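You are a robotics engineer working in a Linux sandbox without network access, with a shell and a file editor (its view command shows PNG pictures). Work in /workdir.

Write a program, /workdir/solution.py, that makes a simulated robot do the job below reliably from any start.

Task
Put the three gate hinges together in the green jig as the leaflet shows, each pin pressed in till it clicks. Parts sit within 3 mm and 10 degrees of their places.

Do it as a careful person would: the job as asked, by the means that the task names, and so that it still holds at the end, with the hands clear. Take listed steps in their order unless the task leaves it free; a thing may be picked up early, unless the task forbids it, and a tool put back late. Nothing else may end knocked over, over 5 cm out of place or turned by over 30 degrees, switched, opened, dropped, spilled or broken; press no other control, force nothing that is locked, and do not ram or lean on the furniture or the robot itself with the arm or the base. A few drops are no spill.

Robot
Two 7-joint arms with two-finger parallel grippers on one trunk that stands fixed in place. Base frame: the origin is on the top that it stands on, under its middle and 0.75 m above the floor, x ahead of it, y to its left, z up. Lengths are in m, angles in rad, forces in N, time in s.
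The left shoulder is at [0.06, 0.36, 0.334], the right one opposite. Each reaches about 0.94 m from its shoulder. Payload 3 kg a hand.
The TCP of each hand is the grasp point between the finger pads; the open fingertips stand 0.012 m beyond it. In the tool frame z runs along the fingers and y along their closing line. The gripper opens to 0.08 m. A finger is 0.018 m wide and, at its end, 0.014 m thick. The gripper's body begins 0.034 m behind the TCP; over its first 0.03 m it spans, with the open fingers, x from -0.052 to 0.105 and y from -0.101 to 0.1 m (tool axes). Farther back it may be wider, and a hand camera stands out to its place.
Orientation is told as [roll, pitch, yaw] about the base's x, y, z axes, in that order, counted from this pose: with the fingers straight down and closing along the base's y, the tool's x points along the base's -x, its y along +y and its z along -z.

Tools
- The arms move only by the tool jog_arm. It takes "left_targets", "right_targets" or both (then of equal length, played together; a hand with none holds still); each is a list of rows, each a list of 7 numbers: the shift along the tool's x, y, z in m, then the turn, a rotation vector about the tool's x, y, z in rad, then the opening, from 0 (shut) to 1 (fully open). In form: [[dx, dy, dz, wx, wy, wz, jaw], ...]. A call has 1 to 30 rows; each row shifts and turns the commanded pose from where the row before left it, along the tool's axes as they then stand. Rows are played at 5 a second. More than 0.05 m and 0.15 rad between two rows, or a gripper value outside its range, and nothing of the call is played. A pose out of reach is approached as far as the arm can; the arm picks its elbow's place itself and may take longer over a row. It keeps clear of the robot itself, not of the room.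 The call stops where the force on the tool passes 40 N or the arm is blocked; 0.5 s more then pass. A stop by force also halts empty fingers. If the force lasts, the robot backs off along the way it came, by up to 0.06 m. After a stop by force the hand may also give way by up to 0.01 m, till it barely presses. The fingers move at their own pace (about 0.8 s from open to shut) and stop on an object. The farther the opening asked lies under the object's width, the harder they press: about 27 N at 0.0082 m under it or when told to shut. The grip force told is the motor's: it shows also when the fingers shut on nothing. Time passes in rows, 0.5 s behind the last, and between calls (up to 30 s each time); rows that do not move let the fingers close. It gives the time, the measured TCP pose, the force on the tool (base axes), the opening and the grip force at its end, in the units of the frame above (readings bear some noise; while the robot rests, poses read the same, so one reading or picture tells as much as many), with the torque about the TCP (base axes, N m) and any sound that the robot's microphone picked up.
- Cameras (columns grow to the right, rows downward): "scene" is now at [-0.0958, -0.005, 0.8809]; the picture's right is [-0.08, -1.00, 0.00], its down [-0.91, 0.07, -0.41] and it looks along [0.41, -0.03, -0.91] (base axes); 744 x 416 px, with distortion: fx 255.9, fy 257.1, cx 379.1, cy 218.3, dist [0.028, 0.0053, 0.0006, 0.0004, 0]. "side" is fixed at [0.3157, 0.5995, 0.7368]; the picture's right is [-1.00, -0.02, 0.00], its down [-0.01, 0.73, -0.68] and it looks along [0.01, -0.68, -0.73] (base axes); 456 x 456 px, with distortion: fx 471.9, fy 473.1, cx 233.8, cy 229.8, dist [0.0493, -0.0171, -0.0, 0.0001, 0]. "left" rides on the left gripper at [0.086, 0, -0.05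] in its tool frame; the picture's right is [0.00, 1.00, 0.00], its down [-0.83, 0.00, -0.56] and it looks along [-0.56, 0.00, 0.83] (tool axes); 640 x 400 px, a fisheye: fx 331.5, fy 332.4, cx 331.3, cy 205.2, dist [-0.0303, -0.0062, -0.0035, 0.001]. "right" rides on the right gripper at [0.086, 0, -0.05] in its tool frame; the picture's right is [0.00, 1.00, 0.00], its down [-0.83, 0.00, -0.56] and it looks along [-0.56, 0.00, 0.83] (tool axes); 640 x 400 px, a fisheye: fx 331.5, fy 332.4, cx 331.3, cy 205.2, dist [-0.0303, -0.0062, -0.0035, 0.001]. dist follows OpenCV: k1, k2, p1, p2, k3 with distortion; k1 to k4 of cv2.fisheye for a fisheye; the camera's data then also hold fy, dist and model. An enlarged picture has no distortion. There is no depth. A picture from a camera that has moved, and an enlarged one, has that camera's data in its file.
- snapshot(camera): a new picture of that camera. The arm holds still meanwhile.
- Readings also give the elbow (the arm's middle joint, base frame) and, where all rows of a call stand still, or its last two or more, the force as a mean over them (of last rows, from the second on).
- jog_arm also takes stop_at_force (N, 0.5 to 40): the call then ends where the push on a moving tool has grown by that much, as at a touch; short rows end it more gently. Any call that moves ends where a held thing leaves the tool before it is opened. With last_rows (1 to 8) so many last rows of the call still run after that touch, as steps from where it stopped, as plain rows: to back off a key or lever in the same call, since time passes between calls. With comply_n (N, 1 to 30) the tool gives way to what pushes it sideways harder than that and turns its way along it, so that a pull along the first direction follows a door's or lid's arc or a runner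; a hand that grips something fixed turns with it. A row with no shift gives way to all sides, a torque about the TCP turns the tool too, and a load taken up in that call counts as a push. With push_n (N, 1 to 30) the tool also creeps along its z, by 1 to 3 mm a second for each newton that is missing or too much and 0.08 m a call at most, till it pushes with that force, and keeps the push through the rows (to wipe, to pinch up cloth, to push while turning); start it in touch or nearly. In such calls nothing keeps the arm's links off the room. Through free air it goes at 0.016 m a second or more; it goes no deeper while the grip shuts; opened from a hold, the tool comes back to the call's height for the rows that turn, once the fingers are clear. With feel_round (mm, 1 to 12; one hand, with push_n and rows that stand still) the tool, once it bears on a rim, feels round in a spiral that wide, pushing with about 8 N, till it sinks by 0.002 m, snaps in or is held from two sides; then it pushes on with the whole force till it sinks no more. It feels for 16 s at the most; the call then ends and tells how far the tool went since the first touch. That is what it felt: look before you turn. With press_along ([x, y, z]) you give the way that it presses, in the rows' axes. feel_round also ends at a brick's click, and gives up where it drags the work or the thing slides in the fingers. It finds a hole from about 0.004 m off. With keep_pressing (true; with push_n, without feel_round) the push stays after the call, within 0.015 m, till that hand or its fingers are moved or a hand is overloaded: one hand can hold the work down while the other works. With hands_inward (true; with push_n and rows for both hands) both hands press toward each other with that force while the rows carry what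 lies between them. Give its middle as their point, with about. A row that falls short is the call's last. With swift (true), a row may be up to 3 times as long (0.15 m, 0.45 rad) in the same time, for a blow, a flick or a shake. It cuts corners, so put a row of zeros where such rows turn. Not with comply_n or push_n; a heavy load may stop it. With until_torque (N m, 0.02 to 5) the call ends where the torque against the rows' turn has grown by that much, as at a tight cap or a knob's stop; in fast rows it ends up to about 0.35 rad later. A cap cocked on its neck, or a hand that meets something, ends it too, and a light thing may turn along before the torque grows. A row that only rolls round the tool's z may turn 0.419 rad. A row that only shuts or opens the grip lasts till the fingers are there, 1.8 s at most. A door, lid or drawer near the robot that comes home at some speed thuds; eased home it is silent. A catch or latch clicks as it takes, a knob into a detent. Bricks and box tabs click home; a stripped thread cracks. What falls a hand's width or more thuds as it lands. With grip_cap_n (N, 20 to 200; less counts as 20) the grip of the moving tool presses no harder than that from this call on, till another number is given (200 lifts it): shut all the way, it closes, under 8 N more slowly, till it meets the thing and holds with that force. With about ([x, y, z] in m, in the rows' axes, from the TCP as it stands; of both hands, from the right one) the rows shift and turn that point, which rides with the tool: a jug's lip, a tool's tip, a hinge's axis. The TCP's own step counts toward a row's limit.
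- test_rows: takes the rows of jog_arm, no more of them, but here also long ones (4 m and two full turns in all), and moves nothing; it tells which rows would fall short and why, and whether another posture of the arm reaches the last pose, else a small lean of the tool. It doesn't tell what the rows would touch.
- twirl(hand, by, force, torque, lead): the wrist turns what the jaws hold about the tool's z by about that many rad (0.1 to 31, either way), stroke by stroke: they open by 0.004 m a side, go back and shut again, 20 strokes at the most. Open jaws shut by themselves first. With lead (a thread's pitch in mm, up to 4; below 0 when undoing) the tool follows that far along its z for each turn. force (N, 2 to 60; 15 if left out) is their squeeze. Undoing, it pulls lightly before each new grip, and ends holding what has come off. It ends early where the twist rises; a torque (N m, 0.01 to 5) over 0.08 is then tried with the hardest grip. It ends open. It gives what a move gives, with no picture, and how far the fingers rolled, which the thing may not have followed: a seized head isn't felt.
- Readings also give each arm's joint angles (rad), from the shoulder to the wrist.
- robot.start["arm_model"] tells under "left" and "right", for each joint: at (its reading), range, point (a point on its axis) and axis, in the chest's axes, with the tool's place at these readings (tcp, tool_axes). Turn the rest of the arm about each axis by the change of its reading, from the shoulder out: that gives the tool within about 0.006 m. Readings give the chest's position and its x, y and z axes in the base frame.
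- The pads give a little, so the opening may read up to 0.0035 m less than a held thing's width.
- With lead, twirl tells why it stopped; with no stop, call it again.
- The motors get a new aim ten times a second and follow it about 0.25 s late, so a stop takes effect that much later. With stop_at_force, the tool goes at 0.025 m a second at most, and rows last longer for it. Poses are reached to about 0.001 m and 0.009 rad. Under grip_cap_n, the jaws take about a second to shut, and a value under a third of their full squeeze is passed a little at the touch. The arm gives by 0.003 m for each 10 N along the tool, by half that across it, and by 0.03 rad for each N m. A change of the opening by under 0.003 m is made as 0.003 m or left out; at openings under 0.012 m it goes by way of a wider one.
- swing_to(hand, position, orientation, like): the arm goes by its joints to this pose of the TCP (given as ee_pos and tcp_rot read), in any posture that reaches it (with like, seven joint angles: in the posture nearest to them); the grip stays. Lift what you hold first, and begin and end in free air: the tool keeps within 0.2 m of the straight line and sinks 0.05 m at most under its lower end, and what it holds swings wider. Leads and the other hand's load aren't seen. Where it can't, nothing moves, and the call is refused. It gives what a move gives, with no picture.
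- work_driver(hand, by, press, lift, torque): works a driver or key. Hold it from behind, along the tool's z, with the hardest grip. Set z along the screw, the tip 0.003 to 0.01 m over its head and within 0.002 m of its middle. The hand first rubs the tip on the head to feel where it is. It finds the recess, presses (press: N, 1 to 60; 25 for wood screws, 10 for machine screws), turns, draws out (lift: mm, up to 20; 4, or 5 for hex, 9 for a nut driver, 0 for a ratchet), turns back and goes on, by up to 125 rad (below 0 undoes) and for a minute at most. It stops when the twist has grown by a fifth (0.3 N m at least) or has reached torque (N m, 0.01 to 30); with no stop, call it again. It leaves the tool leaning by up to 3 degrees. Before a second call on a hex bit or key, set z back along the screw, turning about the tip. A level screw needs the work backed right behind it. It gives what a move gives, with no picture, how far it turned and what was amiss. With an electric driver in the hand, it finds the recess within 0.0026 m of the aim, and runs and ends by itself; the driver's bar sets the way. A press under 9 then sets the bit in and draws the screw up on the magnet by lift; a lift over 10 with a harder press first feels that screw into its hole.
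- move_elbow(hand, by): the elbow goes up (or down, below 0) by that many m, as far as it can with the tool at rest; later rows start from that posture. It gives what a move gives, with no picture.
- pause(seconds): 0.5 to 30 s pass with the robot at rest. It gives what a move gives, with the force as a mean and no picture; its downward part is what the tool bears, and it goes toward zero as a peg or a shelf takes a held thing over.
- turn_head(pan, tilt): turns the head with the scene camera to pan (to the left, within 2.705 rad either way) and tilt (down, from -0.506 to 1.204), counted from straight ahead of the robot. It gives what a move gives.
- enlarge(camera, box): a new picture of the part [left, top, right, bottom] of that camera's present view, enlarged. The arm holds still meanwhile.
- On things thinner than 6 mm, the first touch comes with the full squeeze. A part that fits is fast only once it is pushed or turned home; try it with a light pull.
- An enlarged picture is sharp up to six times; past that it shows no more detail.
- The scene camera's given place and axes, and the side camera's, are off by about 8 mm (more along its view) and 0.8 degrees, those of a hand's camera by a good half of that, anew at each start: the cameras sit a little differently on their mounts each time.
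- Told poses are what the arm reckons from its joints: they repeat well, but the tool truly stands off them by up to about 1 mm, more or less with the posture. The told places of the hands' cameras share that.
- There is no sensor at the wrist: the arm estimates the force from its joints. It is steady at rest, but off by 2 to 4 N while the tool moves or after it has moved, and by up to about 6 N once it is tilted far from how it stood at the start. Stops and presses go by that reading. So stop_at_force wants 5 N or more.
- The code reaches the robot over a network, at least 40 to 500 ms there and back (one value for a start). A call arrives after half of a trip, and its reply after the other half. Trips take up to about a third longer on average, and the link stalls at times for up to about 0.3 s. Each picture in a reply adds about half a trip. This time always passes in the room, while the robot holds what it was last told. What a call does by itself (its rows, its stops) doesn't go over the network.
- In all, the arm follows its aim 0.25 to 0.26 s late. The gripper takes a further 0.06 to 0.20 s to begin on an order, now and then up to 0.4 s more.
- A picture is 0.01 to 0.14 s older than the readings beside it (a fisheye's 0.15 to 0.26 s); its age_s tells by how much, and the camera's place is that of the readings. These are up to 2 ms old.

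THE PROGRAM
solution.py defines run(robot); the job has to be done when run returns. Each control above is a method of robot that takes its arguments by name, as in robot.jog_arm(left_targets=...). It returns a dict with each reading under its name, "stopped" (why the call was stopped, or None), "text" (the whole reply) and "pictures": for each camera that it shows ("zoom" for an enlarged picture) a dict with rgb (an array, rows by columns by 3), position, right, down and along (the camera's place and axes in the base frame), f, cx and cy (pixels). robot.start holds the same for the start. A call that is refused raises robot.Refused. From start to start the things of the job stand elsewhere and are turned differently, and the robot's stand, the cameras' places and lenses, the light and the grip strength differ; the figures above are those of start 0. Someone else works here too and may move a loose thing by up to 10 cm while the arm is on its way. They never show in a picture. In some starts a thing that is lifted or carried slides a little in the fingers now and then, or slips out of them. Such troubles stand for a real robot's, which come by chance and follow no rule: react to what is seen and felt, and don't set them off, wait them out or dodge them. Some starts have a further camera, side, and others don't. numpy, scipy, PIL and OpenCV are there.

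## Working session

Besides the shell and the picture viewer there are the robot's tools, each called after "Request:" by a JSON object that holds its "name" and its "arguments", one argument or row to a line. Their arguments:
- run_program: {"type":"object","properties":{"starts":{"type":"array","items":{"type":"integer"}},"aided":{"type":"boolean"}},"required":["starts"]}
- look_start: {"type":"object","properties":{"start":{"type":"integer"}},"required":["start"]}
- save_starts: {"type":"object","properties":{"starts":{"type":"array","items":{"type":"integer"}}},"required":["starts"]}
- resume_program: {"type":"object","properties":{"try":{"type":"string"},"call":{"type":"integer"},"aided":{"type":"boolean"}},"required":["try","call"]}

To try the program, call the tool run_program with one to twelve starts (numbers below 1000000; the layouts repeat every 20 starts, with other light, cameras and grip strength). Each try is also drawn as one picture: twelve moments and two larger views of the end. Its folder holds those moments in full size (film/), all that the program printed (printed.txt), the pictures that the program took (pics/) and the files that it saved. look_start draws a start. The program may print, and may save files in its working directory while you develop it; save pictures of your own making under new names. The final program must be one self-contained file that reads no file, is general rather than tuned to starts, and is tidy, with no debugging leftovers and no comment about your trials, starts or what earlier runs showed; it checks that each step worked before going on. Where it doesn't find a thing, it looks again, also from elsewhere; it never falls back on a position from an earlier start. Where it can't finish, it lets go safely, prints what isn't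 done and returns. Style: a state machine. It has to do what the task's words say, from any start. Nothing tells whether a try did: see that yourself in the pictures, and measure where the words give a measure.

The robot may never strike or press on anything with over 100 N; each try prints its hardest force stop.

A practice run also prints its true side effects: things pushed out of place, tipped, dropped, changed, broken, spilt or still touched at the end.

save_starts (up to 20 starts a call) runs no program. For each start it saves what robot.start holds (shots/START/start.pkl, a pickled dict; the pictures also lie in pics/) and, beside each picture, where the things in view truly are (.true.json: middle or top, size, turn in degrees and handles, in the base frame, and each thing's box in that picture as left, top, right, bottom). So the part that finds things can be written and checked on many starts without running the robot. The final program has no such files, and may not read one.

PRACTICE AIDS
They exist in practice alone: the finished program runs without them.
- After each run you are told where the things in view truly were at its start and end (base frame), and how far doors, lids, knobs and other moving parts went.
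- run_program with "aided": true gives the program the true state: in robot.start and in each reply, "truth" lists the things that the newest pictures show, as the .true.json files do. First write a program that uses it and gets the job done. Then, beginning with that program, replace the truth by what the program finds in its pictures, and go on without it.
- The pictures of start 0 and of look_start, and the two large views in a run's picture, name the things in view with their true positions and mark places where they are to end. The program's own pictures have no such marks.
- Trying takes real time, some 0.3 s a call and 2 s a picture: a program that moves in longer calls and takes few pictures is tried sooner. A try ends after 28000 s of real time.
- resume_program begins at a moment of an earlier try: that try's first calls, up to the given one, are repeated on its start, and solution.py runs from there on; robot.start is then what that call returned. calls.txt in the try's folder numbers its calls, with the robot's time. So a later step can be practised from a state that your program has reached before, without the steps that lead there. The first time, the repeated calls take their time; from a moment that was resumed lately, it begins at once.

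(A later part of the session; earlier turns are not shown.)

```bash
cd /workdir && cat src/h_sight.py src/h_sweep.py src/i_pilot.py
```

```text
# ---------------------------------------------------------------- fitting shapes to pictures

DIRECTIONS = 12


def camera_pose(picture):
    axes = Rotation.from_matrix(np.array([picture[k] for k in ("right", "down", "along")], float).T)
    return pose(picture["position"], axes.as_matrix())


def sample(image, pixels):
    pixels = np.asarray(pixels, np.float32)
    values = cv2.remap(image, pixels[..., 0], pixels[..., 1], cv2.INTER_LINEAR, borderMode=cv2.BORDER_REPLICATE)
    return values.astype(np.float32)


def edge_maps(image):
    """For each direction of an edge's normal, how clearly each pixel shows such an edge (0 to 1)."""
    image = cv2.GaussianBlur(np.sqrt(image.astype(np.float32) + 10), (0, 0), 0.6)
    gx, gy = (cv2.Sobel(image, cv2.CV_32F, 1 - i, i, scale=1 / 8) for i in range(2))
    xx, xy, yy = (gx * gx).sum(2), (gx * gy).sum(2), (gy * gy).sum(2)
    size = np.sqrt(xx + yy) + 1e-6
    clear = size / (size + 0.08 + cv2.blur(size, (7, 7)))
    angle = np.arange(DIRECTIONS, dtype=np.float32)[:, None, None] * np.float32(np.pi / DIRECTIONS)
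    along = (xx * np.cos(angle) ** 2 + xy * np.sin(2 * angle) + yy * np.sin(angle) ** 2) / size ** 2
    along *= along
    return clear * (along * along * along - 0.15)


class View:
    """A picture from a hand camera, with the pose that the arm reckons for it."""

    def __init__(self, picture, told_mount, mount, opening):
        self.image = np.ascontiguousarray(picture["rgb"], np.uint8)
        self.tool = camera_pose(picture) @ inverse(told_mount)
        self.mount, self.opening = mount, opening
        self.focal = np.array([picture["f"], picture.get("fy", picture["f"])])
        self.centre = np.array([picture["cx"], picture["cy"]])
        self.fisheye = picture["dist"] if picture.get("model") == "fisheye" else None
        self.size = np.array(self.image.shape[1::-1])

    @property
    def camera(self):
        return self.tool @ self.mount

    def pixels(self, points):
        """Where points, given in the camera's frame, show in the picture."""
        if self.fisheye is None:
            return points[..., :2] / np.maximum(points[..., 2:], 1e-3) * self.focal + self.centre
        out = np.linalg.norm(points[..., :2], axis=-1, keepdims=True) + 1e-9
        angle = np.arctan2(out, points[..., 2:])
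        bent = angle * np.polyval([*self.fisheye[::-1], 1], angle ** 2)
        return points[..., :2] * bent / out * self.focal + self.centre

    def holds(self, pixels, border=3):
        return ((pixels > border) & (pixels < self.size - 1 - border)).all(-1)


class Trace:
    """The edges of a shape that a view shows, if the shape stands at a given frame."""

    def __init__(self, view, shape, frame, screens):
        self.view = view
        camera = view.camera
        eye = apply(inverse(frame), camera[:3, 3])
        points, ways = shape.outline(eye)
        local = inverse(camera) @ frame
        shown = np.flatnonzero(view.holds(view.pixels(apply(local, points))))
        shown = shown[~shape.hides(points[shown], eye, -0.1 * MM)]
        for other, place in [*screens, (gripper_shape(view.opening), view.tool)]:
            into = inverse(place) @ frame
            shown = shown[~other.hides(apply(into, points[shown]), apply(into, eye), 0.0)]
        self.shown, self.points, self.ways = shown, points[shown], ways[shown]
        self.scale = view.focal[0] / np.median(np.linalg.norm(points - eye, axis=1))

    def pixels(self, local):
        return self.view.pixels(apply(local, self.points))

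    def normals(self, local):
        way = self.view.pixels(apply(local, self.points + 0.1 * MM * self.ways)) - self.pixels(local)
        return unit(way[:, ::-1] * (1, -1))

    def offsets(self, local, reach):
        """How far across each edge point the picture shows an edge (pixels), and how clearly."""
        if not len(self.points):
            return np.zeros(0), np.zeros(0)
        pixels, normals = self.pixels(local), self.normals(local)
        reach = max(reach * self.scale, 0.9)
        pace = max(1.0, reach / 6)
        steps = pace * np.arange(-int(2.5 * reach / pace) - 5, int(2.5 * reach / pace) + 6)
        across = pixels[:, None] + steps[:, None] * normals[:, None]
        along = normals[:, None, ::-1] * (1, -1) * max(0.8, 0.2 * MM * self.scale)
        profile = sum(sample(self.view.image, across + k * along) for k in range(-2, 3)) / 5
        profile = gaussian_filter1d(profile, 1.0, axis=1, mode="nearest")
        slope = np.linalg.norm(np.gradient(profile, axis=1), axis=2) / np.sqrt(profile.mean(2) + 10)
        before, at, after = slope[:, :-2], slope[:, 1:-1], slope[:, 2:]
        floor = minimum_filter1d(slope, 9, axis=1)[:, 1:-1]
        rise = (at - floor) * ((at > before) & (at >= after))
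        clear = rise ** 2 / (rise ** 2 + (0.1 + 0.15 * maximum_filter1d(slope, 9, axis=1)[:, 1:-1]) ** 2)
        places = steps[1:-1] + pace * np.clip((after - before) / (4 * at - 2 * before - 2 * after + 1e-9), -1, 1)
        best = np.arange(len(pixels)), (clear * np.exp(-0.5 * (places / reach) ** 2)).argmax(1)
        return places[best], clear[best]


def settle(traces, locals_of, values, spreads, reaches=(0.8 * MM, 0.5 * MM, 0.3 * MM, 0.2 * MM)):
    """Adjust values till the traces lie on edges; locals_of(values) gives their frames in the cameras.

    Values are expected within spreads of zero. Gives them with the share of edge points that is borne out."""
    values = np.array(values, float)
    for reach in reaches:
        rows, gaps, weights, widths = [], [], [], []
        trials = [locals_of(values + step) for step in np.diag(np.full(len(values), 1e-5))]
        for i, (trace, local) in enumerate(zip(traces, locals_of(values))):
            gap, clear = trace.offsets(local, reach)
            moves = np.stack([trace.pixels(trial[i]) for trial in trials], 2) - trace.pixels(local)[..., None]
            rows.append(np.einsum("ni,nij->nj", trace.normals(local), moves) / 1e-5 / trace.scale)
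            gaps.append(gap / trace.scale)
            weights.append(clear)
            widths.append(np.full(len(gap), 0.6 / trace.scale))
        rows, gaps, weights, widths = map(np.concatenate, (rows, gaps, weights, widths))
        step = np.zeros(len(values))
        for narrowing in (1.0, 0.7, 0.5, 0.5):
            width = np.maximum(reach * narrowing, widths)
            weight = weights / (1 + ((gaps - rows @ step) / width) ** 2) ** 2 / (4 * width) ** 2
            normal = rows.T @ (weight[:, None] * rows) + np.diag(spreads ** -2.0)
            step = np.linalg.solve(normal, rows.T @ (weight * gaps) - values / spreads ** 2)
        values = values + step
    borne = weights * np.exp(-0.5 * ((gaps - rows @ step) / np.maximum(0.15 * MM, widths)) ** 2)
    return values, borne.sum() / max(len(borne), 30)


def weakest_share(views, shape, frame, screens):
    """The share of edge points that is borne out, of those that run in the direction where it is least."""
    angles, borne, total = np.arange(6) * np.pi / 6, 0.0, 5.0
    for view in views:
        trace, local = Trace(view, shape, frame, screens), inverse(view.camera) @ frame
        gaps, clear = trace.offsets(local, 0.2 * MM)
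        weights = (unit(trace.normals(local) @ view.camera[:2, :2].T) @ (np.cos(angles), np.sin(angles))) ** 8
        borne += clear * np.exp(-0.5 * (gaps / max(0.6, 0.2 * MM * trace.scale)) ** 2) @ weights
        total += weights.sum(0)
    return (borne / total).min()


def likely_shifts(traces, locals_of, spreads, grain, count):
    """The few sets of values, within about twice their spreads, that best lay the traces on edges."""
    origin, random, tables = np.zeros(len(spreads)), np.random.default_rng(0), []
    trials = [locals_of(step * 0.1) for step in np.diag(spreads)]
    for i, (trace, local) in enumerate(zip(traces, locals_of(origin))):
        shrink = min(1.0, 1 / (grain * trace.scale))
        maps = edge_maps(cv2.resize(trace.view.image, None, fx=shrink, fy=shrink, interpolation=cv2.INTER_AREA))
        normals, pixels = trace.normals(local), trace.pixels(local)
        layer = np.round(np.arctan2(normals[:, 1], normals[:, 0]) * DIRECTIONS / np.pi).astype(int) % DIRECTIONS
        moves = np.stack([trace.pixels(trial[i]) - pixels for trial in trials]) * 10 * shrink
        tables.append((np.pad(maps, ((0, 0), (1, 1), (1, 1))), layer, (pixels + 0.5) * shrink + 1, moves))

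    def merits(shifts):
        total = 0.0
        for maps, layer, pixels, moves in tables:
            places = (pixels + np.tensordot(shifts, moves, 1)).astype(int)
            columns, rows = np.clip(places[..., 0], 0, maps.shape[2] - 1), np.clip(places[..., 1], 0, maps.shape[1] - 1)
            total = total + maps[layer, rows, columns].sum(1)
        return total / max(30, sum(len(table[1]) for table in tables)) - 0.004 * (shifts ** 2).sum(1)

    moves = np.concatenate([table[3] for table in tables], 1).reshape(len(spreads), -1)
    metric = moves @ moves.T / max(1, moves.shape[1] / 2)
    blur = np.linalg.cholesky(np.linalg.inv(metric + np.eye(len(spreads))))
    shifts = random.normal(size=(4000, len(spreads))) * random.uniform(0.3, 1.5, (4000, 1))
    for keep, wander in ((200, 2.0), (100, 1.0), (60, 0.5)):
        shifts = shifts[np.argsort(-merits(shifts))[:keep]]
        near = np.repeat(shifts, 10, 0)
        shifts = np.r_[shifts, near + wander * random.normal(size=near.shape) @ blur.T]
    found = []
    for shift in shifts[np.argsort(-merits(shifts))]:
        if len(found) < count and all((shift - other) @ metric @ (shift - other) > 1 for other in found):
            found.append(shift)
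    return [shift * spreads for shift in found]


def locate(views, shape, frame, spreads, screens=(), pivot=None, grain=0.7 * MM):
    """The frame near the given one in which the views best show the shape, and how well they do (0 to 1).

    spreads tell how far off it may be: three shifts along, then three turns about, the axes of the pivot."""
    spreads, pivot = np.maximum(spreads, 1e-6), pose(frame[:3, 3]) if pivot is None else pivot
    on_pivot = inverse(pivot) @ frame

    def placed(values):
        return pivot @ pose(values[:3], turn(values[3:])) @ on_pivot

    def locals_of(values):
        return [inverse(view.camera) @ placed(values) for view in views]

    def traces_at(values):
        return [Trace(view, shape, placed(values), screens) for view in views]

    origin = np.zeros(6)
    traces = traces_at(origin)
    if sum(len(trace.points) for trace in traces) < 10:
        return frame, 0.0
    fits = [settle(traces_at(values), locals_of, values, spreads)
            for values in likely_shifts(traces, locals_of, spreads, grain, 4)]
    fits.append(settle(traces, locals_of, origin, spreads))
    values, _ = max(fits, key=lambda fit: fit[1] - 0.004 * ((fit[0] / spreads) ** 2).sum())
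    values, share = settle(traces_at(values), locals_of, values, spreads, (0.3 * MM, 0.2 * MM, 0.2 * MM))
    return placed(values), share


# ---------------------------------------------------------------- searching the top

WORK_AREA = np.array([(0.04, -0.62), (0.58, 0.54)])


def around(place, reach):
    return np.clip([place[:2] - reach, place[:2] + reach], *WORK_AREA)


def grid(area, grain):
    x, y = (np.arange(low, high + grain, grain) for low, high in area.T)
    return np.stack(np.broadcast_arrays(x[:, None], y, 0.0), -1)


class Plan:
    """A view as it lies on the top when cast there from the camera, and its edges."""

    def __init__(self, view, grain, margin=0.12):
        self.view, self.eye, self.grain = view, view.camera[:3, 3], grain
        area = WORK_AREA + ((-margin,), (margin,))
        coarse = grid(area, 0.01)
        shown = coarse[self.project(coarse)[1], :2]
        area = np.array([shown.min(0) - 0.01, shown.max(0) + 0.01] if len(shown) else [area[0], area[0] + 0.03])
        self.corner, coarse = area[0], grid(area, 4 * grain)
        pixels, self.shown = self.project(grid(area, grain))
        eye, rays = view.mount[:3, 3], apply(inverse(view.tool), coarse.reshape(-1, 3)) - view.mount[:3, 3]
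        hidden = gripper_shape(view.opening).hides(eye + 0.17 * unit(rays), eye, 0.003).reshape(coarse.shape[:2])
        self.shown &= ~np.kron(hidden, np.ones((4, 4), bool))[:self.shown.shape[0], :self.shown.shape[1]]
        image = sample(cv2.GaussianBlur(view.image, (0, 0), 0.3 * max(1.0, grain * view.focal[0] / self.eye[2])), pixels)
        self.image, self.percent = image.astype(np.uint8), np.rint(100 * edge_maps(image) * self.shown).astype(np.int8)

    def project(self, places):
        points = apply(inverse(self.view.camera), places)
        pixels = self.view.pixels(points)
        return pixels, self.view.holds(pixels) & (unit(points)[..., 2] > 0.55)

    def cast(self, points):
        """Rows and columns of the plan on which points fall."""
        stretch = self.eye[2] / np.maximum(self.eye[2] - points[..., 2:], 0.02)
        return (self.eye[:2] + stretch * (points - self.eye)[..., :2] - self.corner) / self.grain

    def cells(self, points):
        cells = np.clip(self.cast(points) + 0.5, 0, np.array(self.shown.shape) - 1).astype(int)
        return cells[..., 0], cells[..., 1]

    def shows(self, points):
        return self.shown[self.cells(points)]

    def covers(self, area):
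        places = grid(area, 0.02)
        return self.shows(np.r_[places, places + 0.06 * UP]).any()

    def within(self, spans, margin=3 * MM):
        """Which cells lie within the outline of any of the sets of points."""
        covered = np.zeros(self.shown.shape, np.uint8)
        for points in spans:
            cv2.fillConvexPoly(covered, cv2.convexHull(np.rint(self.cast(points)[:, ::-1]).astype(np.int32)), 1)
        return cv2.dilate(covered, None, iterations=round(margin / self.grain)) > 0

    def layers(self, points, ways):
        """Which of the edge maps suits each edge point."""
        way = self.cast(points + 0.1 * MM * ways) - self.cast(points)
        return np.round(np.arctan2(-way[..., 1], way[..., 0]) * DIRECTIONS / np.pi).astype(int) % DIRECTIONS

    def tally(self, shape, frame, dx, dy, most=100):
        """For the shape at each shift from frame: how well its edges are borne out, and what share is in sight."""
        eye = apply(inverse(frame), self.eye)
        points, ways = shape.outline(eye)
        seen = np.flatnonzero(~shape.hides(points, eye, -0.1 * MM))
        seen = seen[np.linspace(0, len(seen) - 1, min(most, len(seen))).astype(int)]
        places = apply(frame, points[seen])
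        cells, layer = self.cast(places), self.layers(places, ways[seen] @ frame[:3, :3].T)
        rate = (self.cast(places + (1, 0, 0)) - cells)[:, :1]
        rows, columns = (np.clip(cells[:, i, None] + rate * shift + 0.5, 0, self.shown.shape[i] - 1).astype(int)
                         for i, shift in enumerate((dx, dy)))
        total = np.zeros((len(dx), len(dy)), np.int16)
        for index, down, across in zip(layer, rows, columns):
            total += self.percent[index].take(down, 0).take(across, 1)
        sights = [self.shown.take(down, 0).take(across, 1).view(np.uint8) for down, across in zip(rows[::9], columns[::9])]
        return total / np.float32(100 * len(seen)), sum(sights) / np.float32(len(sights))


def sweep(plans, shape, rests, area, count, tile=0.09):
    """The likeliest frames of a shape that lies like one of the rests, shifted to anywhere in the area."""
    grain, found = plans[0].grain, []
    xs, ys = (np.array_split(np.arange(low, high + 1e-6, grain), 1 + int((high - low) / tile)) for low, high in area.T)
    for x, y in product(xs, ys):
        middle = np.array([x.mean(), y.mean(), 0])
        near = [plan for plan in plans if plan.covers(np.array([(x[0], y[0]), (x[-1], y[-1])]) + ((-0.02,), (0.02,)))]
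        for rest in rests if near else []:
            merit, sight = np.sum([plan.tally(shape, shifted(rest, middle), x - middle[0], y - middle[1]) for plan in near], 0)
            merit /= sight + 0.7
            peaks = np.argwhere(merit == cv2.dilate(merit, np.ones((7, 7))))
            for i, j in peaks[np.argsort(-merit[tuple(peaks.T)])[:3]]:
                found.append((merit[i, j], rest, (x[i], y[j], 0)))
    result = []
    for merit, rest, shift in sorted(found, key=lambda each: -each[0])[:60 * count]:
        frame = shifted(rest, shift)
        if len(result) < count and all(np.abs(difference(frame, other) / ((0.008,) * 3 + (0.5,) * 3)).max() > 1 for _, other in result):
            result.append((merit, frame))
    return result


def blade_yaws(plans, size, frame, count=2):
    """The likeliest directions of a blade whose barrel stands at the frame."""
    yaws, edges = np.radians(np.arange(0, 360, 1.5)), np.concatenate(with_blade(Shape(), size).edges)
    points, ways = (edges[:, i:i + 3] @ transposed(about_z(yaws)) for i in (0, 3))
    points = points + frame[:3, 3]
    merit = sum(plan.percent[(plan.layers(points, ways), *plan.cells(points))].mean(1) for plan in plans)
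    merit = merit / (0.7 + sum(plan.shows(points).mean(1) for plan in plans))
    peaks = np.flatnonzero(merit == maximum_filter1d(merit, 7, mode="wrap"))
    return yaws[peaks[np.argsort(-merit[peaks])[:count]]]


def confirm(plans, shape, frame, spreads, screens=()):
    """How well the views, each by itself, show a shape near a frame (0 to 1), and where they put it."""
    steps, weights, count = [np.zeros(6)], [1.0], 40
    for plan in plans:
        trace = Trace(plan.view, shape, frame, screens) if plan.covers(around(frame[:3, 3], 0.05)) else None
        if trace and len(trace.points) >= 20:
            into = inverse(plan.view.camera)
            step, share = settle([trace], lambda values: [into @ nudged(frame, values)], np.zeros(6), np.maximum(spreads, 1e-6))
            steps.append(step)
            weights.append(share * len(trace.points))
            count += len(trace.points)
    return sum(weights) / count, nudged(frame, np.average(steps, 0, weights))


def green_plates(plans):
    """The likeliest frames of the jig's plate, each way round, by its colour alone."""
    grain, middle = 2.5 * MM, np.r_[WORK_AREA.mean(0), PLATE_TOP]
    places, found = grid(np.array([(-0.65, -0.65), (0.65, 0.65)]), grain), []
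    green, sight = np.zeros((2, *places.shape[:2]), np.float32)
    for plan in plans:
        colour, shown = sample(plan.image, plan.cast(places + middle)[..., ::-1]) + 10, plan.shows(places + middle)
        green += shown * np.clip(1 - colour[..., ::2].max(2) / colour[..., 1], 0, 0.25)
        sight += shown
    green, size = green / np.maximum(sight, 1), (2 * JIG_HALF[::-1] / grain).astype(int) | 1
    for yaw in np.radians(np.arange(0, 180, 2)):
        turned = sample(green, (places @ about_z(yaw).T - places[0, 0])[..., 1::-1] / grain)
        merit = 2 * cv2.boxFilter(turned, -1, size, normalize=False) - cv2.boxFilter(turned, -1, size + 8, normalize=False)
        best = np.unravel_index(merit.argmax(), merit.shape)
        found.append((merit[best], *(middle + about_z(yaw) @ places[best])[:2], yaw))
    _, x, y, yaw = max(found)
    return [standing(x, y, 0, yaw + half_turn) for half_turn in (0, np.pi)]


# ---------------------------------------------------------------- choosing postures and ways

Stance = namedtuple("Stance", "cost slack hand joints park tool")
LEAST_SLACK = -0.002


def stances(hand, now, tools, lift, boxes, opening):
    """Postures lift above any of the tool poses, from which the hand can go straight down to it; best first.

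    now holds the present joint angles of both arms. The other arm is parked elsewhere where that helps."""
    found = [postures(hand, tool, 90) for tool in tools]
    goals, joints = np.repeat(tools, [len(rows) for rows in found], 0), np.concatenate(found)
    usable = (joint_room(joints) > GAP_JOINT) & (np.abs(joints[:, 0]) < 2.2)
    goals, joints, result = goals[usable], joints[usable], []
    effort = 0.02 * np.abs(joints - now[hand]).sum(1) + 0.12 * joints[:, 4] ** 2 + 2 * np.maximum(0, joints[:, 3] - 2.8)

    def cramp(slack):
        return 100 * np.maximum(0, 0.015 - slack) + 200 * np.maximum(0, 0.006 - slack)

    for index, park in enumerate([now[OTHER[hand]], *REST_POSTURES] if len(joints) else []):
        space = Space(hand, park, boxes, finger_balls(opening))
        slack = space.slack(joints)
        best = np.argsort(effort + cramp(slack))[:30]
        best = best[slack[best] > LEAST_SLACK]
        if len(best):
            tracks = glide(hand, joints[best], pose(lift * UP) @ goals[best])
            slack = space.slack(tracks.reshape(-1, 7)).reshape(len(best), -1).min(1)
            haste = np.abs(np.diff(tracks, axis=1)).max((1, 2))
            costs = effort[best] + cramp(slack) + 3 * haste + 0.2 * (index > 0)
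            result += [Stance(cost, room, hand, track[-1], park, goal)
                       for cost, room, track, goal, pace in zip(costs, slack, tracks, goals[best], haste)
                       if room > LEAST_SLACK and pace < 0.25]
        if any(stance.slack > 0.013 for stance in result):
            break
        if index == 0 and Space(hand, None, boxes, space.extra).slack(joints).max() < max(
                [LEAST_SLACK] + [stance.slack + 0.002 for stance in result]):
            break
    return sorted(result, key=lambda stance: stance.cost)


class Pilot:
    """Brings a hand from one place of work to the next."""

    def __init__(self, rig, bench):
        self.rig, self.bench = rig, bench
        self.load = {hand: np.zeros((0, 4)) for hand in HANDS}

    def stances(self, hand, tools, lift=0.0, without=(), opening=FULL_OPENING):
        now = {each: self.rig.joints(each) for each in HANDS}
        return stances(hand, now, tools, lift, self.bench.boxes(without), opening)

    def travel(self, hand, joints):
        """Swing an arm to a posture, round the things and the other arm."""
        extra = np.r_[finger_balls(self.rig.opening(hand)), self.load[hand]]
        for _ in range(3):
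            if np.abs(self.rig.joints(hand) - joints).max() < 0.03:
                return
            space = Space(hand, self.rig.joints(OTHER[hand]), self.bench.boxes(), extra, boldness=0.5)
            way = space.route(self.rig.joints(hand), joints)
            if way is None:
                raise Trouble(f"the {hand} arm has no free way")
            if all(self.rig.swing(hand, posture) < 0.25 or posture is way[-1] for posture in way):
                return
        raise Trouble(f"the {hand} arm does not follow its way")

    def take_up(self, choices):
        """Go to the first of the stances that the robot accepts."""
        trouble = Trouble("no posture reaches the place")
        for _ in range(5):
            if not choices:
                break
            stance = choices[0]
            try:
                if Space(OTHER[stance.hand], self.rig.joints(stance.hand), [], finger_balls(FULL_OPENING)).slack(stance.park) < 0:
                    self.travel(stance.hand, REST_POSTURES[0])
                self.travel(OTHER[stance.hand], stance.park)
                self.travel(stance.hand, stance.joints)
                if self.rig.reaches(stance.hand, stance.tool):
                    self.rig.call("pause", seconds=0.5)
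                    return stance
            except Slipped:
                raise
            except Trouble as error:
                trouble = error
            choices = [other for other in choices if np.abs(other.joints - stance.joints).max() > 0.3]
        raise trouble


class Eyes:
    """The hand cameras."""

    def __init__(self, rig):
        pictures = rig.robot.start["pictures"]
        self.rig, self.told = rig, {hand: inverse(rig.tool(hand)) @ camera_pose(pictures[hand]) for hand in HANDS}
        self.mount = dict(self.told)
        self.lens = {hand: self.view_of(hand, pictures[hand]) for hand in HANDS}

    def view_of(self, hand, picture):
        return View(picture, self.told[hand], self.mount[hand], self.rig.opening(hand))

    def part_of(self, hand, box):
        return self.view_of(hand, self.rig.call("enlarge", camera=hand, box=[int(value) for value in box])["pictures"]["zoom"])

    def tiles(self, hand, side=150):
        """Enlarged views of the middle of the picture, above the fingers."""
        left = self.lens[hand].centre[0] - 1.5 * side
        return [self.part_of(hand, (left + i * side, j * side, left + (i + 1) * side, (j + 1) * side))
                for i, j in product(range(3), range(2))]

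    def whole(self, hand):
        return self.view_of(hand, self.rig.call("snapshot", camera=hand)["pictures"][hand])

    def close(self, hand, points, margin=0.006):
        """An enlarged view of the points, with a margin round them."""
        lens = self.lens[hand]
        points = np.reshape(points, (-1, 1, 3)) + margin * np.r_[np.eye(3), -np.eye(3)]
        pixels = lens.pixels(apply(inverse(self.rig.tool(hand) @ self.mount[hand]), points.reshape(-1, 3)))
        low, high = np.clip(pixels.min(0), 0, lens.size), np.clip(pixels.max(0), 0, lens.size)
        half = np.clip((high - low).max() / 2, 54, lens.size.min() / 2)
        middle = np.clip((low + high) / 2, half, lens.size - half)
        return self.part_of(hand, (*(middle - half), *(middle + half)))
```

```bash
cd /workdir && cat src/j_scout.py
```

```text
# ---------------------------------------------------------------- finding things

SEEN = 0.35
ROUGHLY = (0.008, 0.008, 0.005, 0.008, 0.008, 0.03)
OVERVIEW_HEIGHT = 0.36
SCAN_PLACES = (("right", 0.23, -0.25), ("right", 0.31, -0.4), ("left", 0.31, 0.12), ("left", 0.23, 0.28))
MORE_PLACES = (("right", 0.33, -0.2), ("right", 0.22, -0.45), ("right", 0.28, -0.05),
               ("left", 0.2, 0.1), ("left", 0.35, 0.35))


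def sightings(plans, part, shape, levels, area, count=8):
    """Where the part may stand upright, each place with how well the views bear it out."""
    found, tilt = [], 0.004 if part.reach else 0.01
    for _, frame in sweep(plans, shape, [standing(0, 0, level) for level in levels], area, count) if plans else []:
        if any(apart(frame, lead) < 4 * MM for lead in part.false_leads):
            continue
        near = [plan for plan in plans if plan.covers(around(frame[:3, 3], 0.07))]
        found.append(max((confirm(near, part.shape if part.reach else shape, frame @ standing(0, 0, 0, yaw),
                                  np.array([MM, MM, 0.7 * MM, tilt, tilt, 0.03 * (part.reach > 0)]))
                          for yaw in (blade_yaws(near, part.size, frame) if part.reach and near else [0.0])),
                         key=lambda fit: fit[0]))
    return found


def fallen(bench, part, views, place):
    """How well the views show the part, in whatever position, near a place, and its frame."""
    plans, rests, fits = [Plan(view, (2.2 if part.reach else 1.2) * MM) for view in views], part.rests(), []
    for plan in plans:
        plan.percent[:, plan.within(bench.spans())] = 0
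    for shape in dict.fromkeys([part.shape, part.side_shape]):
        alike = [rest for rest in rests if part.looks(rest) is shape]
        for merit, frame in sweep(plans, shape, alike, around(place, 0.04), 24):
            screens = bench.screens(frame, [part])
            frame, _ = locate(views, shape, frame, (2 * MM, 2 * MM, 4 * MM, 0.1, 0.1, 0.08), screens, part.pivot(frame), 1.2 * MM)
            if bench.has_room(part, frame):
                fits.append((weakest_share(views, shape, frame, screens), frame,_,merit))
    return sorted(fits, key=lambda fit: -fit[0])


def share_out(parts, found):
    """Give each part one of its sightings, no two of them at one place. Gives shares and frames."""
    places, table = [], {}
    for row, fits in enumerate(found):
        for share, frame in sorted(fits, key=lambda fit: fit[0]):
            column = next((i for i, place in enumerate(places) if apart(place, frame) < 0.015), len(places))
            places[column:column + 1] = places[column:column + 1] or [frame]
            table[row, column] = share, frame
    shares = np.zeros((len(parts), len(places)))
    for cell, (share, _) in table.items():
        shares[cell] = share
    cells = zip(*linear_sum_assignment(shares, maximize=True))
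    return {parts[cell[0]]: table[cell] for cell in cells if cell in table}


class Scout:
    """Looks over the top with the hand cameras and keeps the bench up to date."""

    def __init__(self, pilot, eyes):
        self.pilot, self.eyes, self.rig, self.bench = pilot, eyes, pilot.rig, pilot.bench
        self.overview = []

    def view_from(self, hand, tools):
        self.pilot.take_up(self.pilot.stances(hand, tools))
        return self.eyes.whole(hand)

    def hover(self, hands, place, distance, heading=0.0):
        """Bring one of the hands' cameras to look down on a place; gives that hand."""
        choices = []
        for hand, (pitch, cost) in product(hands, ((0.43, 0.0), (0.15, 0.3))):
            tools = [tool_down((0, 0, 0), heading + by, pitch) for by in (0, -0.3, 0.3)]
            aim = self.eyes.mount[hand] @ pose(distance * unit(np.array([0, -0.17, 1])))
            tools = [shifted(tool, (*place[:2], 0) - (tool @ aim)[:3, 3]) for tool in tools]
            choices += [stance._replace(cost=stance.cost + cost) for stance in self.pilot.stances(hand, tools)]
        return self.pilot.take_up(sorted(choices, key=lambda stance: stance.cost)).hand

    def scan(self, hands, place, distance=0.36, heading=0.0):
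        """Plans of the top round a place; none where no camera gets there."""
        try:
            hand = self.hover(hands, place, distance, heading)
        except Trouble:
            return []
        return [Plan(view, 0.8 * MM) for view in self.eyes.tiles(hand)]

    def survey(self, aside):
        """Find the leaflet and the jig, from high above."""
        for hand in HANDS:
            tool = self.rig.tool(hand)
            self.rig.jog(hand, shifted(tool, max(0, OVERVIEW_HEIGHT + 0.01 - tool[2, 3]) * UP), strides=0.04)
        self.overview = [(hand, self.view_from(hand, [tool_down((0.36, side * aside, OVERVIEW_HEIGHT), 0, pitch)]))
                         for (hand, side), pitch in product(zip(HANDS, (1, -1)), (0, 0.45))]
        self.find_jig([view for _, view in self.overview])
        self.find_leaflet()

    def find_leaflet(self):
        for hand, view in self.overview:
            view.mount = self.eyes.mount[hand]
        plans = [Plan(view, 4 * MM, margin=0.5) for _, view in self.overview]
        rests = [standing(0, 0, 0, yaw) for yaw in np.radians(np.arange(-45, 46, 1.5))]
        (merit, frame), = sweep(plans, leaflet_shape(), rests, np.array([(0.25, -0.45), (0.62, 0.45)]), 1, tile=2)
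        if merit < 0.12:
            raise Trouble("the leaflet is not in sight")
        self.bench.leaflet = frame

    def find_jig(self, views):
        bench, groups = self.bench, []
        for frame in green_plates([Plan(view, 2 * MM) for view in views]):
            screens = [(part.shape, frame @ part.seat) for part in bench.parts if part.seated]
            fits = [locate([view], bench.jig_shape, frame, ROUGHLY, screens, grain=1.5 * MM) for view in views]
            groups.append((sum(share for _, share in fits), frame, [fit for fit, share in fits if share > SEEN]))
        _, frame, fits = max(groups, key=lambda group: group[0])
        if not fits:
            raise Trouble("the jig is not in sight")
        x, y, _, _, _, by = np.mean([difference(frame, fit) for fit in fits], 0)
        bench.place_jig(nudged(frame, np.array([x, y, 0, 0, 0, by])))

    def find_jig_again(self):
        """Look for the jig round its last place; gives the hand that stays above it."""
        place = self.bench.jig[:3, 3]
        views = []
        for aside, heading in ((-0.06, 0.5), (0.03, -0.5)):
            hand = self.hover(HANDS, (max(place[0], 0.24), place[1] + aside), 0.38, heading)
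            views.append(self.eyes.whole(hand))
        self.find_jig(views)
        return hand

    def calibrate(self, hand):
        """Find how the camera truly sits on the hand, by looking at the jig from three sides."""
        bench, eyes, seen = self.bench, self.eyes, []
        for along, yaw in ((-0.045, 0.4), (0.045, 2.5), (0, -1.7)):
            tools = [tool_down(apply(bench.jig, (0, along, 0.14)), yaw + by) for by in (-0.35, 0, 0.35)]
            try:
                whole = self.view_from(hand, tools)
            except Trouble:
                continue
            frame, _ = locate([whole], bench.jig_shape, bench.jig, ROUGHLY, grain=1.5 * MM)
            views = [eyes.close(hand, apply(frame, rectangle(-0.035, 0.04, y - 0.02, y + 0.02, 0.02))) for y in SOCKETS[::2, 1]]
            frame, share = locate(views, bench.jig_shape, frame, (MM, MM, 2 * MM, 0.005, 0.005, 0.005))
            if share > SEEN:
                seen.append((views[0].tool, inverse(views[0].camera) @ frame))
        if len(seen) < 2:
            raise Trouble(f"the {hand} camera does not find the jig")

        def mount(values):
            return eyes.told[hand] @ nudged(np.eye(4), values[:6])

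        def gaps(values):
            jig = nudged(bench.jig, values[6:])
            misses = [difference(jig, tool @ mount(values) @ local) * (1, 1, 1, 0.1, 0.1, 0.1) for tool, local in seen]
            return np.concatenate([*misses, values[8:11] * (10, 1, 1), values[3:6] * 0.01]) / MM

        values = least_squares(gaps, np.zeros(12)).x
        eyes.mount[hand] = mount(values)
        bench.place_jig(nudged(bench.jig, values[6:]))

    def find_parts(self):
        """Find the parts that are still on their boards."""
        bench, plans = self.bench, []
        parts = [part for part in bench.parts if not part.seated]
        area = np.array([WORK_AREA[0], (min(WORK_AREA[1, 0], bench.leaflet[0, 3] + 0.05), WORK_AREA[1, 1])])
        for places, heading in ((SCAN_PLACES, 0.0), (MORE_PLACES, 0.6)):
            for hand, x, y in places:
                plans += self.scan([hand], (x, y), heading=heading * np.sign(y))
            found = share_out(parts, [sightings(plans, part, part.core, [part.store_level], area) for part in parts])
            found = {part: standing(*frame[:2, 3], part.store_level, yaw_of(frame))
                     for part, (share, frame) in found.items() if share > 0.25}
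            if len(found) == len(parts):
                break
        for board, _ in bench.boards():
            moves = [frame[:3, 3] - part.home[:3, 3] for part, frame in found.items() if part.kind in board.kinds]
            if moves:
                bench.shift_board(board, np.median(moves, 0))
        for part in parts:
            part.frame, part.home = found.get(part), found.get(part, part.home)
        bench.surveyed = True

    def search(self, part, place):
        """Look for a part round the place where it was missed, then all over the top."""
        bench, plans = self.bench, []
        close = [(HANDS, (max(place[0], 0.22), place[1] + aside), 0.3, heading) for aside, heading in ((0.04, 0.4), (-0.04, -0.6))]
        wide = [([hand], (x, y), 0.36, 0.0) for hand, x, y in SCAN_PLACES + MORE_PLACES]
        taken = [other.frame for other in bench.parts if other is not part and other.frame is not None and not other.seated]
        for scans, area in ((close, around(place, 0.14)), (wide, WORK_AREA)):
            for scan in scans:
                plans += self.scan(*scan)
            seat = bench.jig @ part.seat
            found = sightings(plans, part, part.core, [part.store_level], area, 4)
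            found += sightings(plans, part, part.core if part.reach else part.shape, [0, BOARD_TOP, PIN_BLOCK_TOP], area)
            found += sightings(plans, part, part.core, seat[2, 3] + part.hang_heights(), around(seat[:3, 3], 0.003), 1)
            found = [(share, frame) for share, frame in found
                     if share > 0.3 and all(apart(frame, other) > 0.012 for other in taken)]
            if found:
                return part.upright(max(found, key=lambda fit: fit[0])[1])
        raise Trouble(f"the {part.name} is nowhere in sight")
```

```bash
cd /workdir && cat src/k_job.py
```

```text
# ---------------------------------------------------------------- the job

LIFT, LOOK_GAP, FINGER_PLAY = 0.05, 0.022, 0.014
MOST_TRIES = 12
FOOT_ROOM = 0.15


class State(Enum):
    SURVEY = auto()
    CALIBRATE = auto()
    FIND_PARTS = auto()
    NEXT_PART = auto()
    SEARCH = auto()
    SLIDE_BOARD = auto()
    APPROACH = auto()
    GRASP = auto()
    CARRY = auto()
    INSERT = auto()
    RELEASE = auto()
    CHECK = auto()
    TAMP = auto()
    SET_DOWN = auto()
    LET_GO = auto()
    BACK_OFF = auto()
    INSPECT = auto()
    PARK = auto()
    DONE = auto()


class Job:
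    """The state machine. Each state is the method of its name, which gives the next state."""

    def __init__(self, robot):
        self.rig, self.bench = Rig(robot), Bench()
        self.eyes, self.pilot = Eyes(self.rig), Pilot(self.rig, self.bench)
        self.scout = Scout(self.pilot, self.eyes)
        self.surveys, self.inspections, self.slid, self.given_up = 0, 0, False, set()
        self.part = self.hand = self.grip = self.grip_name = None
        self.held = self.taken_from = self.missed_at = self.goal = None
        self.insertions = 0

    def run(self):
        state = State.SURVEY
        while state is not State.DONE:
            try:
                state = getattr(self, state.name.lower())()
            except Trouble as trouble:
                print(f"{state.name.lower()}: {trouble}")
                state = self.way_out(state, trouble)
        undone = [part.name for part in self.bench.parts if not part.seated]
        print("Not in place: " + ", ".join(undone) if undone else "All three hinges are together.")

    def way_out(self, state, trouble):
        """The state that follows a step which went wrong."""
        if state is State.PARK:
            return State.DONE
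        if self.part is None:
            return State.SURVEY if self.surveys < 3 else State.PARK
        if state is State.FIND_PARTS:
            self.bench.surveyed = True
        if isinstance(trouble, Slipped):
            self.missed_at, self.part.frame = self.rig.tool(self.hand)[:3, 3], None
            self.forget_load()
        if self.held is not None:
            return State.LET_GO if state is State.SET_DOWN else State.SET_DOWN
        if state is State.SEARCH:
            self.part.tries += MOST_TRIES // 2
        return State.NEXT_PART if state in (State.SEARCH, State.BACK_OFF) else State.BACK_OFF

    # ------------------------------------------------------------ getting to know the bench

    def survey(self):
        self.surveys += 1
        self.scout.survey((0.21, 0.08, 0.32)[self.surveys - 1])
        return State.CALIBRATE

    def calibrate(self):
        for hand in HANDS[::-1]:
            self.pilot.travel(OTHER[hand], REST_POSTURES[0])
            self.scout.calibrate(hand)
        self.scout.find_leaflet()
        return State.FIND_PARTS

    def find_parts(self):
        self.scout.find_parts()
        return State.NEXT_PART

    def next_part(self):
        """The first part in the leaflet's order that is not in place yet."""
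        bench = self.bench
        if not bench.surveyed:
            return State.FIND_PARTS
        for part in bench.parts:
            if part.tries >= MOST_TRIES and not part.seated:
                self.given_up.add(part.size)
            if part.seated or part.size in self.given_up:
                continue
            self.part, self.insertions = part, 0
            part.tries += 1
            if part.frame is None:
                return State.SEARCH
            if not part.reach and apart(part.frame, bench.jig @ part.seat) < 4 * MM:
                return State.TAMP
            cramped = part.kind == "washer" and not self.slid and bench.room_for_washers() < FOOT_ROOM
            return State.SLIDE_BOARD if cramped else State.APPROACH
        return State.INSPECT if self.inspections < 3 else State.PARK

    def search(self):
        place = self.bench.jig[:3, 3] if self.missed_at is None else self.missed_at
        self.bench.note(self.part, self.scout.search(self.part, place))
        return State.NEXT_PART

    def slide_board(self):
        """Push the pin board a little away from the arm's foot, so that a hand gets at the washers."""
        bench, rig, gap = self.bench, self.rig, 0.011
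        board = bench.board_frame(PIN_BOARD)
        self.slid, away = True, board[:3, 1]
        length = gap + min(0.035, FOOT_ROOM + 0.02 - bench.room_for_washers())
        place = apply(board, (0, -PIN_BLOCK_HALF[1] - gap - FINGER_WIDTH / 2, BOARD_TOP + FINGERTIP + 5 * MM))
        tools = [tool_down(place, yaw_of(board) + side * np.pi / 2, pitch)
                 for side in (-1, 1) for pitch in (0, -0.17, 0.17)]
        self.take_up_either(tools, LIFT, [], FULL_OPENING)
        if not self.lower([(0.03, 0.01), (0, 0.005)], (8,), 2.5 * MM):
            raise Trouble("the fingers do not get behind the pin block")
        rig.jog(self.hand, shifted(self.goal, length * away), strides=0.002, stop_at_force=15)
        tool = rig.tool(self.hand)
        bench.shift_board(PIN_BOARD, max(0, difference(self.goal, tool)[:3] @ away - gap) * away)
        rig.jog(self.hand, shifted(tool, -0.006 * away), shifted(tool, LIFT * UP - 0.006 * away))
        return State.NEXT_PART

    def take_up_either(self, tools, lift, without, opening):
        """Bring the handier of the empty hands to lift above one of the tool poses, which becomes the goal."""
        choices = [stance for hand in HANDS for stance in self.pilot.stances(hand, tools, lift, without, opening)]
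        stance = self.pilot.take_up(sorted(choices, key=lambda stance: stance.cost))
        self.hand, self.goal = stance.hand, stance.tool
        self.rig.set_opening(self.hand, opening)

    # ------------------------------------------------------------ picking up

    def choose_grip(self):
        """The handiest hand and grip that serve both where the part is and at its seat; gives the stances."""
        part, least, choices = self.part, np.inf, []
        seat, stack = self.bench.jig @ part.seat, self.bench.stack(part.size)
        for (index, grip), hand in product(enumerate(part.grips()), HANDS):
            if grip.cost + 0.6 > least or (hand, index) in part.bad_grips:
                continue
            opening = grip.width + FINGER_PLAY
            here = self.pilot.stances(hand, [part.frame @ tool for tool in grip.tools], LIFT, [part], opening)
            if not here or grip.cost + here[0].cost + 0.3 > least:
                continue
            there = self.pilot.stances(hand, [seat @ tool for tool in grip.tools], part.depth + LOOK_GAP, [part, *stack], opening)
            if there and grip.cost + here[0].cost + there[0].cost < least:
                least, choices = grip.cost + here[0].cost + there[0].cost, here
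                self.hand, self.grip, self.grip_name = hand, grip, (hand, index)
        if not choices:
            part.tries = MOST_TRIES
            raise Trouble(f"no grip on the {part.name} is in reach")
        return choices

    def see_lying(self, spread):
        """Take a close look at the part where it should be. Tells whether it is there, and notes its place."""
        part, fits = self.part, {}
        view = self.eyes.close(self.hand, part.corners(part.frame), 0.004 + 2 * spread)
        screens, tilt = self.bench.screens(part.frame, [part]), 0.004 if part.reach else 0.015
        for other in self.bench.parts:
            if other.kind == part.kind and not other.seated:
                shape = other.core if part.kind == "pin" and part.stored() else other.shape
                fits[other] = locate([view], shape, part.frame, (spread, spread, 0.7 * MM, tilt, tilt, 15 * spread * (part.reach > 0)), screens)
        best = max(fits, key=lambda other: fits[other][1])
        frame, share = fits[best]
        if share < SEEN:
            # Where a part has left its board untouched, others may have been moved with it.
            self.bench.surveyed = not part.stored()
            part.false_leads.append(part.frame)
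            self.missed_at, part.frame = part.frame[:3, 3], None
            raise Trouble(f"the {part.name} is not where it was")
        if best is not part:
            part.frame, part.home, best.frame, best.home = best.frame, best.home, part.frame, part.home
            raise Trouble(f"the {best.name} was taken for the {part.name}")
        part.frame = part.upright(frame)
        return frame

    def approach(self):
        part = self.part
        choices = self.choose_grip()
        self.rig.set_opening(self.hand, self.grip.width + FINGER_PLAY)
        try:
            hold = inverse(part.frame) @ self.pilot.take_up(choices).tool
        except Trouble:
            part.bad_grips.add(self.grip_name)
            raise
        self.see_lying(0.002)
        self.goal = part.frame @ hold
        return State.GRASP

    def height_left(self):
        return self.rig.tool(self.hand)[2, 3] - self.goal[2, 3]

    def lower(self, stages, forces, enough):
        """Go down to the goal through (height, stride) stages till a touch. Tells whether it got low enough."""
        for force in forces:
            ahead = [(height, stride) for height, stride in stages if height < self.height_left() - MM] or stages[-1:]
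            self.rig.jog(self.hand, *[shifted(self.goal, height * UP) for height, _ in ahead],
                         strides=[stride for _, stride in ahead], stop_at_force=force)
            if self.height_left() < enough:
                return True
        return False

    def rise(self, height):
        """Go straight up, till the hand is that high above the goal."""
        self.rig.jog(self.hand, shifted(self.rig.tool(self.hand), (height - self.height_left()) * UP), strides=0.015)

    def grasp(self):
        rig, part, hand = self.rig, self.part, self.hand
        if not self.lower([(0.04, 0.01), (0, 0.01)], (8, 12), 2.5 * MM):
            part.bad_grips.add(self.grip_name)
            raise Trouble(f"the fingers do not get round the {part.name}")
        frame = self.see_lying(0.001)
        self.held, self.taken_from, part.frame = inverse(rig.tool(hand)) @ frame, part.frame, None
        rig.set_opening(hand, 0.0)
        rig.jog(hand, shifted(rig.tool(hand), LIFT * UP))
        self.see_held()
        return State.CARRY

    def see_held(self):
        """Check that the part is in the hand, and note how it sits there: it may have slid down."""
        part, hand = self.part, self.hand
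        if self.rig.opening(hand) < max(0.4 * MM, self.grip.width - 4 * MM):
            raise Slipped(f"the {part.name} is not in the hand")
        spreads, sags = (1.2 * MM, MM, 1.5 * MM, 0.015, 0.05, 0.06 * (part.reach > 0)), np.arange(5) * 4 * MM
        for _ in range(3):
            view = self.eyes.close(hand, part.corners(self.rig.tool(hand) @ self.held))
            before = view.tool @ self.held
            fits = [locate([view], part.shape, shifted(before, -sag * UP), spreads, pivot=view.tool) for sag in sags]
            frame, share = fits[np.argmax([share for _, share in fits] - 6 * sags)]
            self.held = inverse(view.tool) @ frame
            if np.abs(part.corners(frame) - part.corners(before)).max() < 2 * MM:
                break
        self.pilot.load[hand] = part.balls(self.held)
        if share < 0.3:
            raise Trouble(f"the {part.name} does not sit in the hand as it should")

    def forget_load(self):
        self.held, self.pilot.load[self.hand] = None, np.zeros((0, 4))

    # ------------------------------------------------------------ putting in

    def bring_over(self, frames, lift, without):
        """Carry the part to lift above one of the frames; gives that frame."""
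        tools = [frame @ inverse(self.held) for frame in frames]
        return self.pilot.take_up(self.pilot.stances(self.hand, tools, lift, without, self.grip.width + 0.01)).tool @ self.held

    def see_socket(self, part):
        """A close view of the part's place in the jig, and the jig's frame in it; None if the jig is not there."""
        bench, y = self.bench, SOCKETS[part.size, 1]
        seat = bench.jig @ part.seat
        points = [apply(seat, rectangle(-0.022, 0.022, -0.022, 0.022, part.depth)),
                  apply(bench.jig, rectangle(-0.035, 0.04, y - 0.022, y + 0.022, 0.015))]
        if self.held is None:
            points += [part.corners(shifted(seat, lift * UP)) for lift in (0, part.hang_heights()[-1])]
        view = self.eyes.close(self.hand, np.concatenate(points), 0.002)
        screens = bench.screens(seat) + ([] if self.held is None else [(part.shape, view.tool @ self.held)])
        jig, share = locate([view], bench.jig_shape, bench.jig, (1.5 * MM, 1.5 * MM, 0.7 * MM, 0.003, 0.003, 0.005), screens)
        if share < SEEN:
            return view, None
        if apart(jig, bench.jig) > 2 * MM:
            bench.place_jig(standing(*jig[:2, 3], 0, yaw_of(jig)))
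        return view, jig

    def see_seat(self):
        """Where the part's seat is, by a close look past the held part; None if the jig is not there."""
        bench, part = self.bench, self.part
        view, jig = self.see_socket(part)
        if jig is None:
            return None
        seat, stack = jig @ part.seat, bench.stack(part.size)
        if stack:
            base = stack[min(1, len(stack) - 1)]
            screens = [(part.shape, view.tool @ self.held), (bench.jig_shape, jig)]
            screens += [(other.shape, jig @ other.seat) for other in stack if other is not base]
            spreads = (0.6 * MM, 0.6 * MM, (1.5 if base.kind == "pin" else 0.4) * MM, 0.01, 0.01, 0.02 * (base.reach > 0))
            frame, share = locate([view], base.shape, jig @ base.seat, spreads, screens)
            if share > SEEN:
                seat[:2, 3] = apply(frame, base.height * UP)[:2]
        return seat

    def carry(self):
        bench, part = self.bench, self.part
        self.insertions += 1
        if self.insertions > 4:
            raise Trouble(f"the {part.name} does not go in")
        seat = bench.jig @ part.seat
        spins = [0] if part.reach else np.arange(18) * np.pi / 9
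        try:
            spin = inverse(seat) @ self.bring_over([seat @ standing(0, 0, 0, yaw) for yaw in spins],
                                                   part.depth + LOOK_GAP, bench.stack(part.size))
        except Trouble as trouble:
            if not isinstance(trouble, Slipped):
                part.bad_grips.add(self.grip_name)
            raise
        self.see_held()
        seat = self.see_seat()
        if seat is None:
            self.scout.find_jig_again()
            return State.CARRY
        self.goal = seat @ spin @ inverse(self.held)
        return State.INSERT

    def insert(self):
        part, rig = self.part, self.rig
        rig.clicked = False
        rig.jog(self.hand, *[shifted(self.goal, (part.depth + gap) * UP) for gap in (0.015, 0.006)])
        stages = [(part.depth + 2 * MM, 4 * MM), (part.depth - 4 * MM, 2 * MM), (part.stand_off + 3 * MM, 5 * MM),
                  (part.stand_off if part.kind == "washer" else -MM, 1.5 * MM)]
        # A washer is safe to let go once it is over the pin.
        enough = part.depth - 3 * MM if part.kind == "washer" else part.stand_off + 2.5 * MM
        if not self.lower(stages, (10, 14, 18), enough) and not rig.clicked:
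            # A part that has slid in the fingers is deeper in than the hand's place tells.
            seat = self.goal @ self.held
            self.see_held()
            self.goal = seat @ inverse(self.held)
            if self.height_left() > enough:
                self.rise(part.depth + LOOK_GAP)
                return State.CARRY
        self.press_home((16, 22, 28))
        return State.RELEASE

    def press_home(self, forces):
        """Press a pin down, harder each time, till it clicks."""
        for force in forces:
            if self.part.kind == "pin" and not self.rig.clicked:
                self.rig.push_down(self.hand, force)

    def release(self):
        part = self.part
        self.rig.set_opening(self.hand, self.grip.width + 0.01)
        self.forget_load()
        part.frame = self.bench.jig @ part.seat
        self.rise(part.depth + LOOK_GAP)
        return State.TAMP if part.kind == "pin" and not self.rig.clicked else State.CHECK

    def tamp(self):
        """Push a pin home with the tips of the shut fingers, or a washer with the tips astride its pin."""
        part, bench, jig = self.part, self.bench, self.bench.jig
        top = apply(jig @ part.seat, (part.height + FINGERTIP) * UP)
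        opening = 0.0 if part.kind == "pin" else 2 * PIN_RADIUS[part.size] + 4 * MM
        self.take_up_either([tool_down(top, yaw) for yaw in np.arange(24) * np.pi / 12],
                            part.depth + LOOK_GAP, [*bench.stack(part.size), part], opening)
        _, seen = self.see_socket(part)
        if seen is not None and apart(seen, jig) < 5 * MM:
            self.goal, self.rig.clicked = seen @ inverse(jig) @ self.goal, False
            self.lower([(part.depth + 0.004, 0.006), (0, 0.003)], (10, 14), part.stand_off + 2.5 * MM)
            self.press_home((22, 30))
            self.rise(part.depth + LOOK_GAP)
        self.rig.set_opening(self.hand, 0.04)
        return State.CHECK

    def see_in_jig(self, part):
        """Look how the part sits in the jig, and note it."""
        bench = self.bench
        view, jig = self.see_socket(part)
        if jig is None:
            self.hand = self.scout.find_jig_again()
            view, jig = self.see_socket(part)
        if jig is None:
            raise Trouble("the jig is not in sight")
        seat, spreads = jig @ part.seat, (MM, MM, 1.5 * MM, 0.02, 0.02, 0.04 * (part.reach > 0))
        screens = [(bench.jig_shape, jig), *bench.screens(seat, [part])]
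        fits = [locate([view], part.shape, shifted(seat, lift * UP), spreads, screens) for lift in part.hang_heights()]
        fits = [(frame, share - 3 * abs(frame[2, 3] - seat[2, 3])) for frame, share in fits
                if share > part.convincing and frame[2, 3] > seat[2, 3] - 2 * MM]
        bench.note(part, bench.jig @ inverse(jig) @ max(fits, key=lambda fit: fit[1])[0] if fits else None)
        if not part.seated:
            self.missed_at = seat[:3, 3]
            print(f"The {part.name} does not sit as it should.")

    def check(self):
        self.see_in_jig(self.part)
        return State.NEXT_PART

    def inspect(self):
        """Look at each hinge once more, now that all are done."""
        bench = self.bench
        self.inspections += 1
        tops = [bench.stack(size)[-1] for size in range(3) if bench.stack(size)]
        self.hand = self.scout.hover(HANDS, bench.jig[:3, 3], 0.36)
        for part in tops:
            self.see_in_jig(part)
        return State.PARK if all(part.seated for part in tops) else State.NEXT_PART

    # ------------------------------------------------------------ getting out of trouble

    def set_down(self):
        """Put the held part back where it was taken from."""
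        self.rig.jog(self.hand, shifted(self.rig.tool(self.hand), 0.03 * UP))
        self.goal = self.bring_over([self.taken_from], LIFT, self.bench.stack(self.part.size)) @ inverse(self.held)
        return State.LET_GO

    def let_go(self):
        """Lower the held part till it rests, and open the hand."""
        tool = self.rig.tool(self.hand)
        self.goal = shifted(tool, -self.part.corners(tool @ self.held)[:, 2].min() * UP)
        self.missed_at = tool[:3, 3]
        self.forget_load()
        self.lower([(0.03, 0.008), (-MM, 0.003)], (8,), 0.0)
        return State.BACK_OFF

    def back_off(self):
        """Open the hand and lift it clear."""
        if self.hand:
            self.rig.set_opening(self.hand, max(self.rig.aim[self.hand], self.rig.opening(self.hand) + 0.01, 0.03))
            tool = self.rig.tool(self.hand)
            self.rig.jog(self.hand, shifted(tool, np.clip(0.15 - tool[2, 3], 0, 0.06) * UP), strides=0.02)
        return State.NEXT_PART

    def park(self):
        for hand in sorted(HANDS, key=lambda each: each != self.hand):
            self.pilot.travel(hand, REST_POSTURES[0])
        return State.DONE


def run(robot):
    Job(robot).run()
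```

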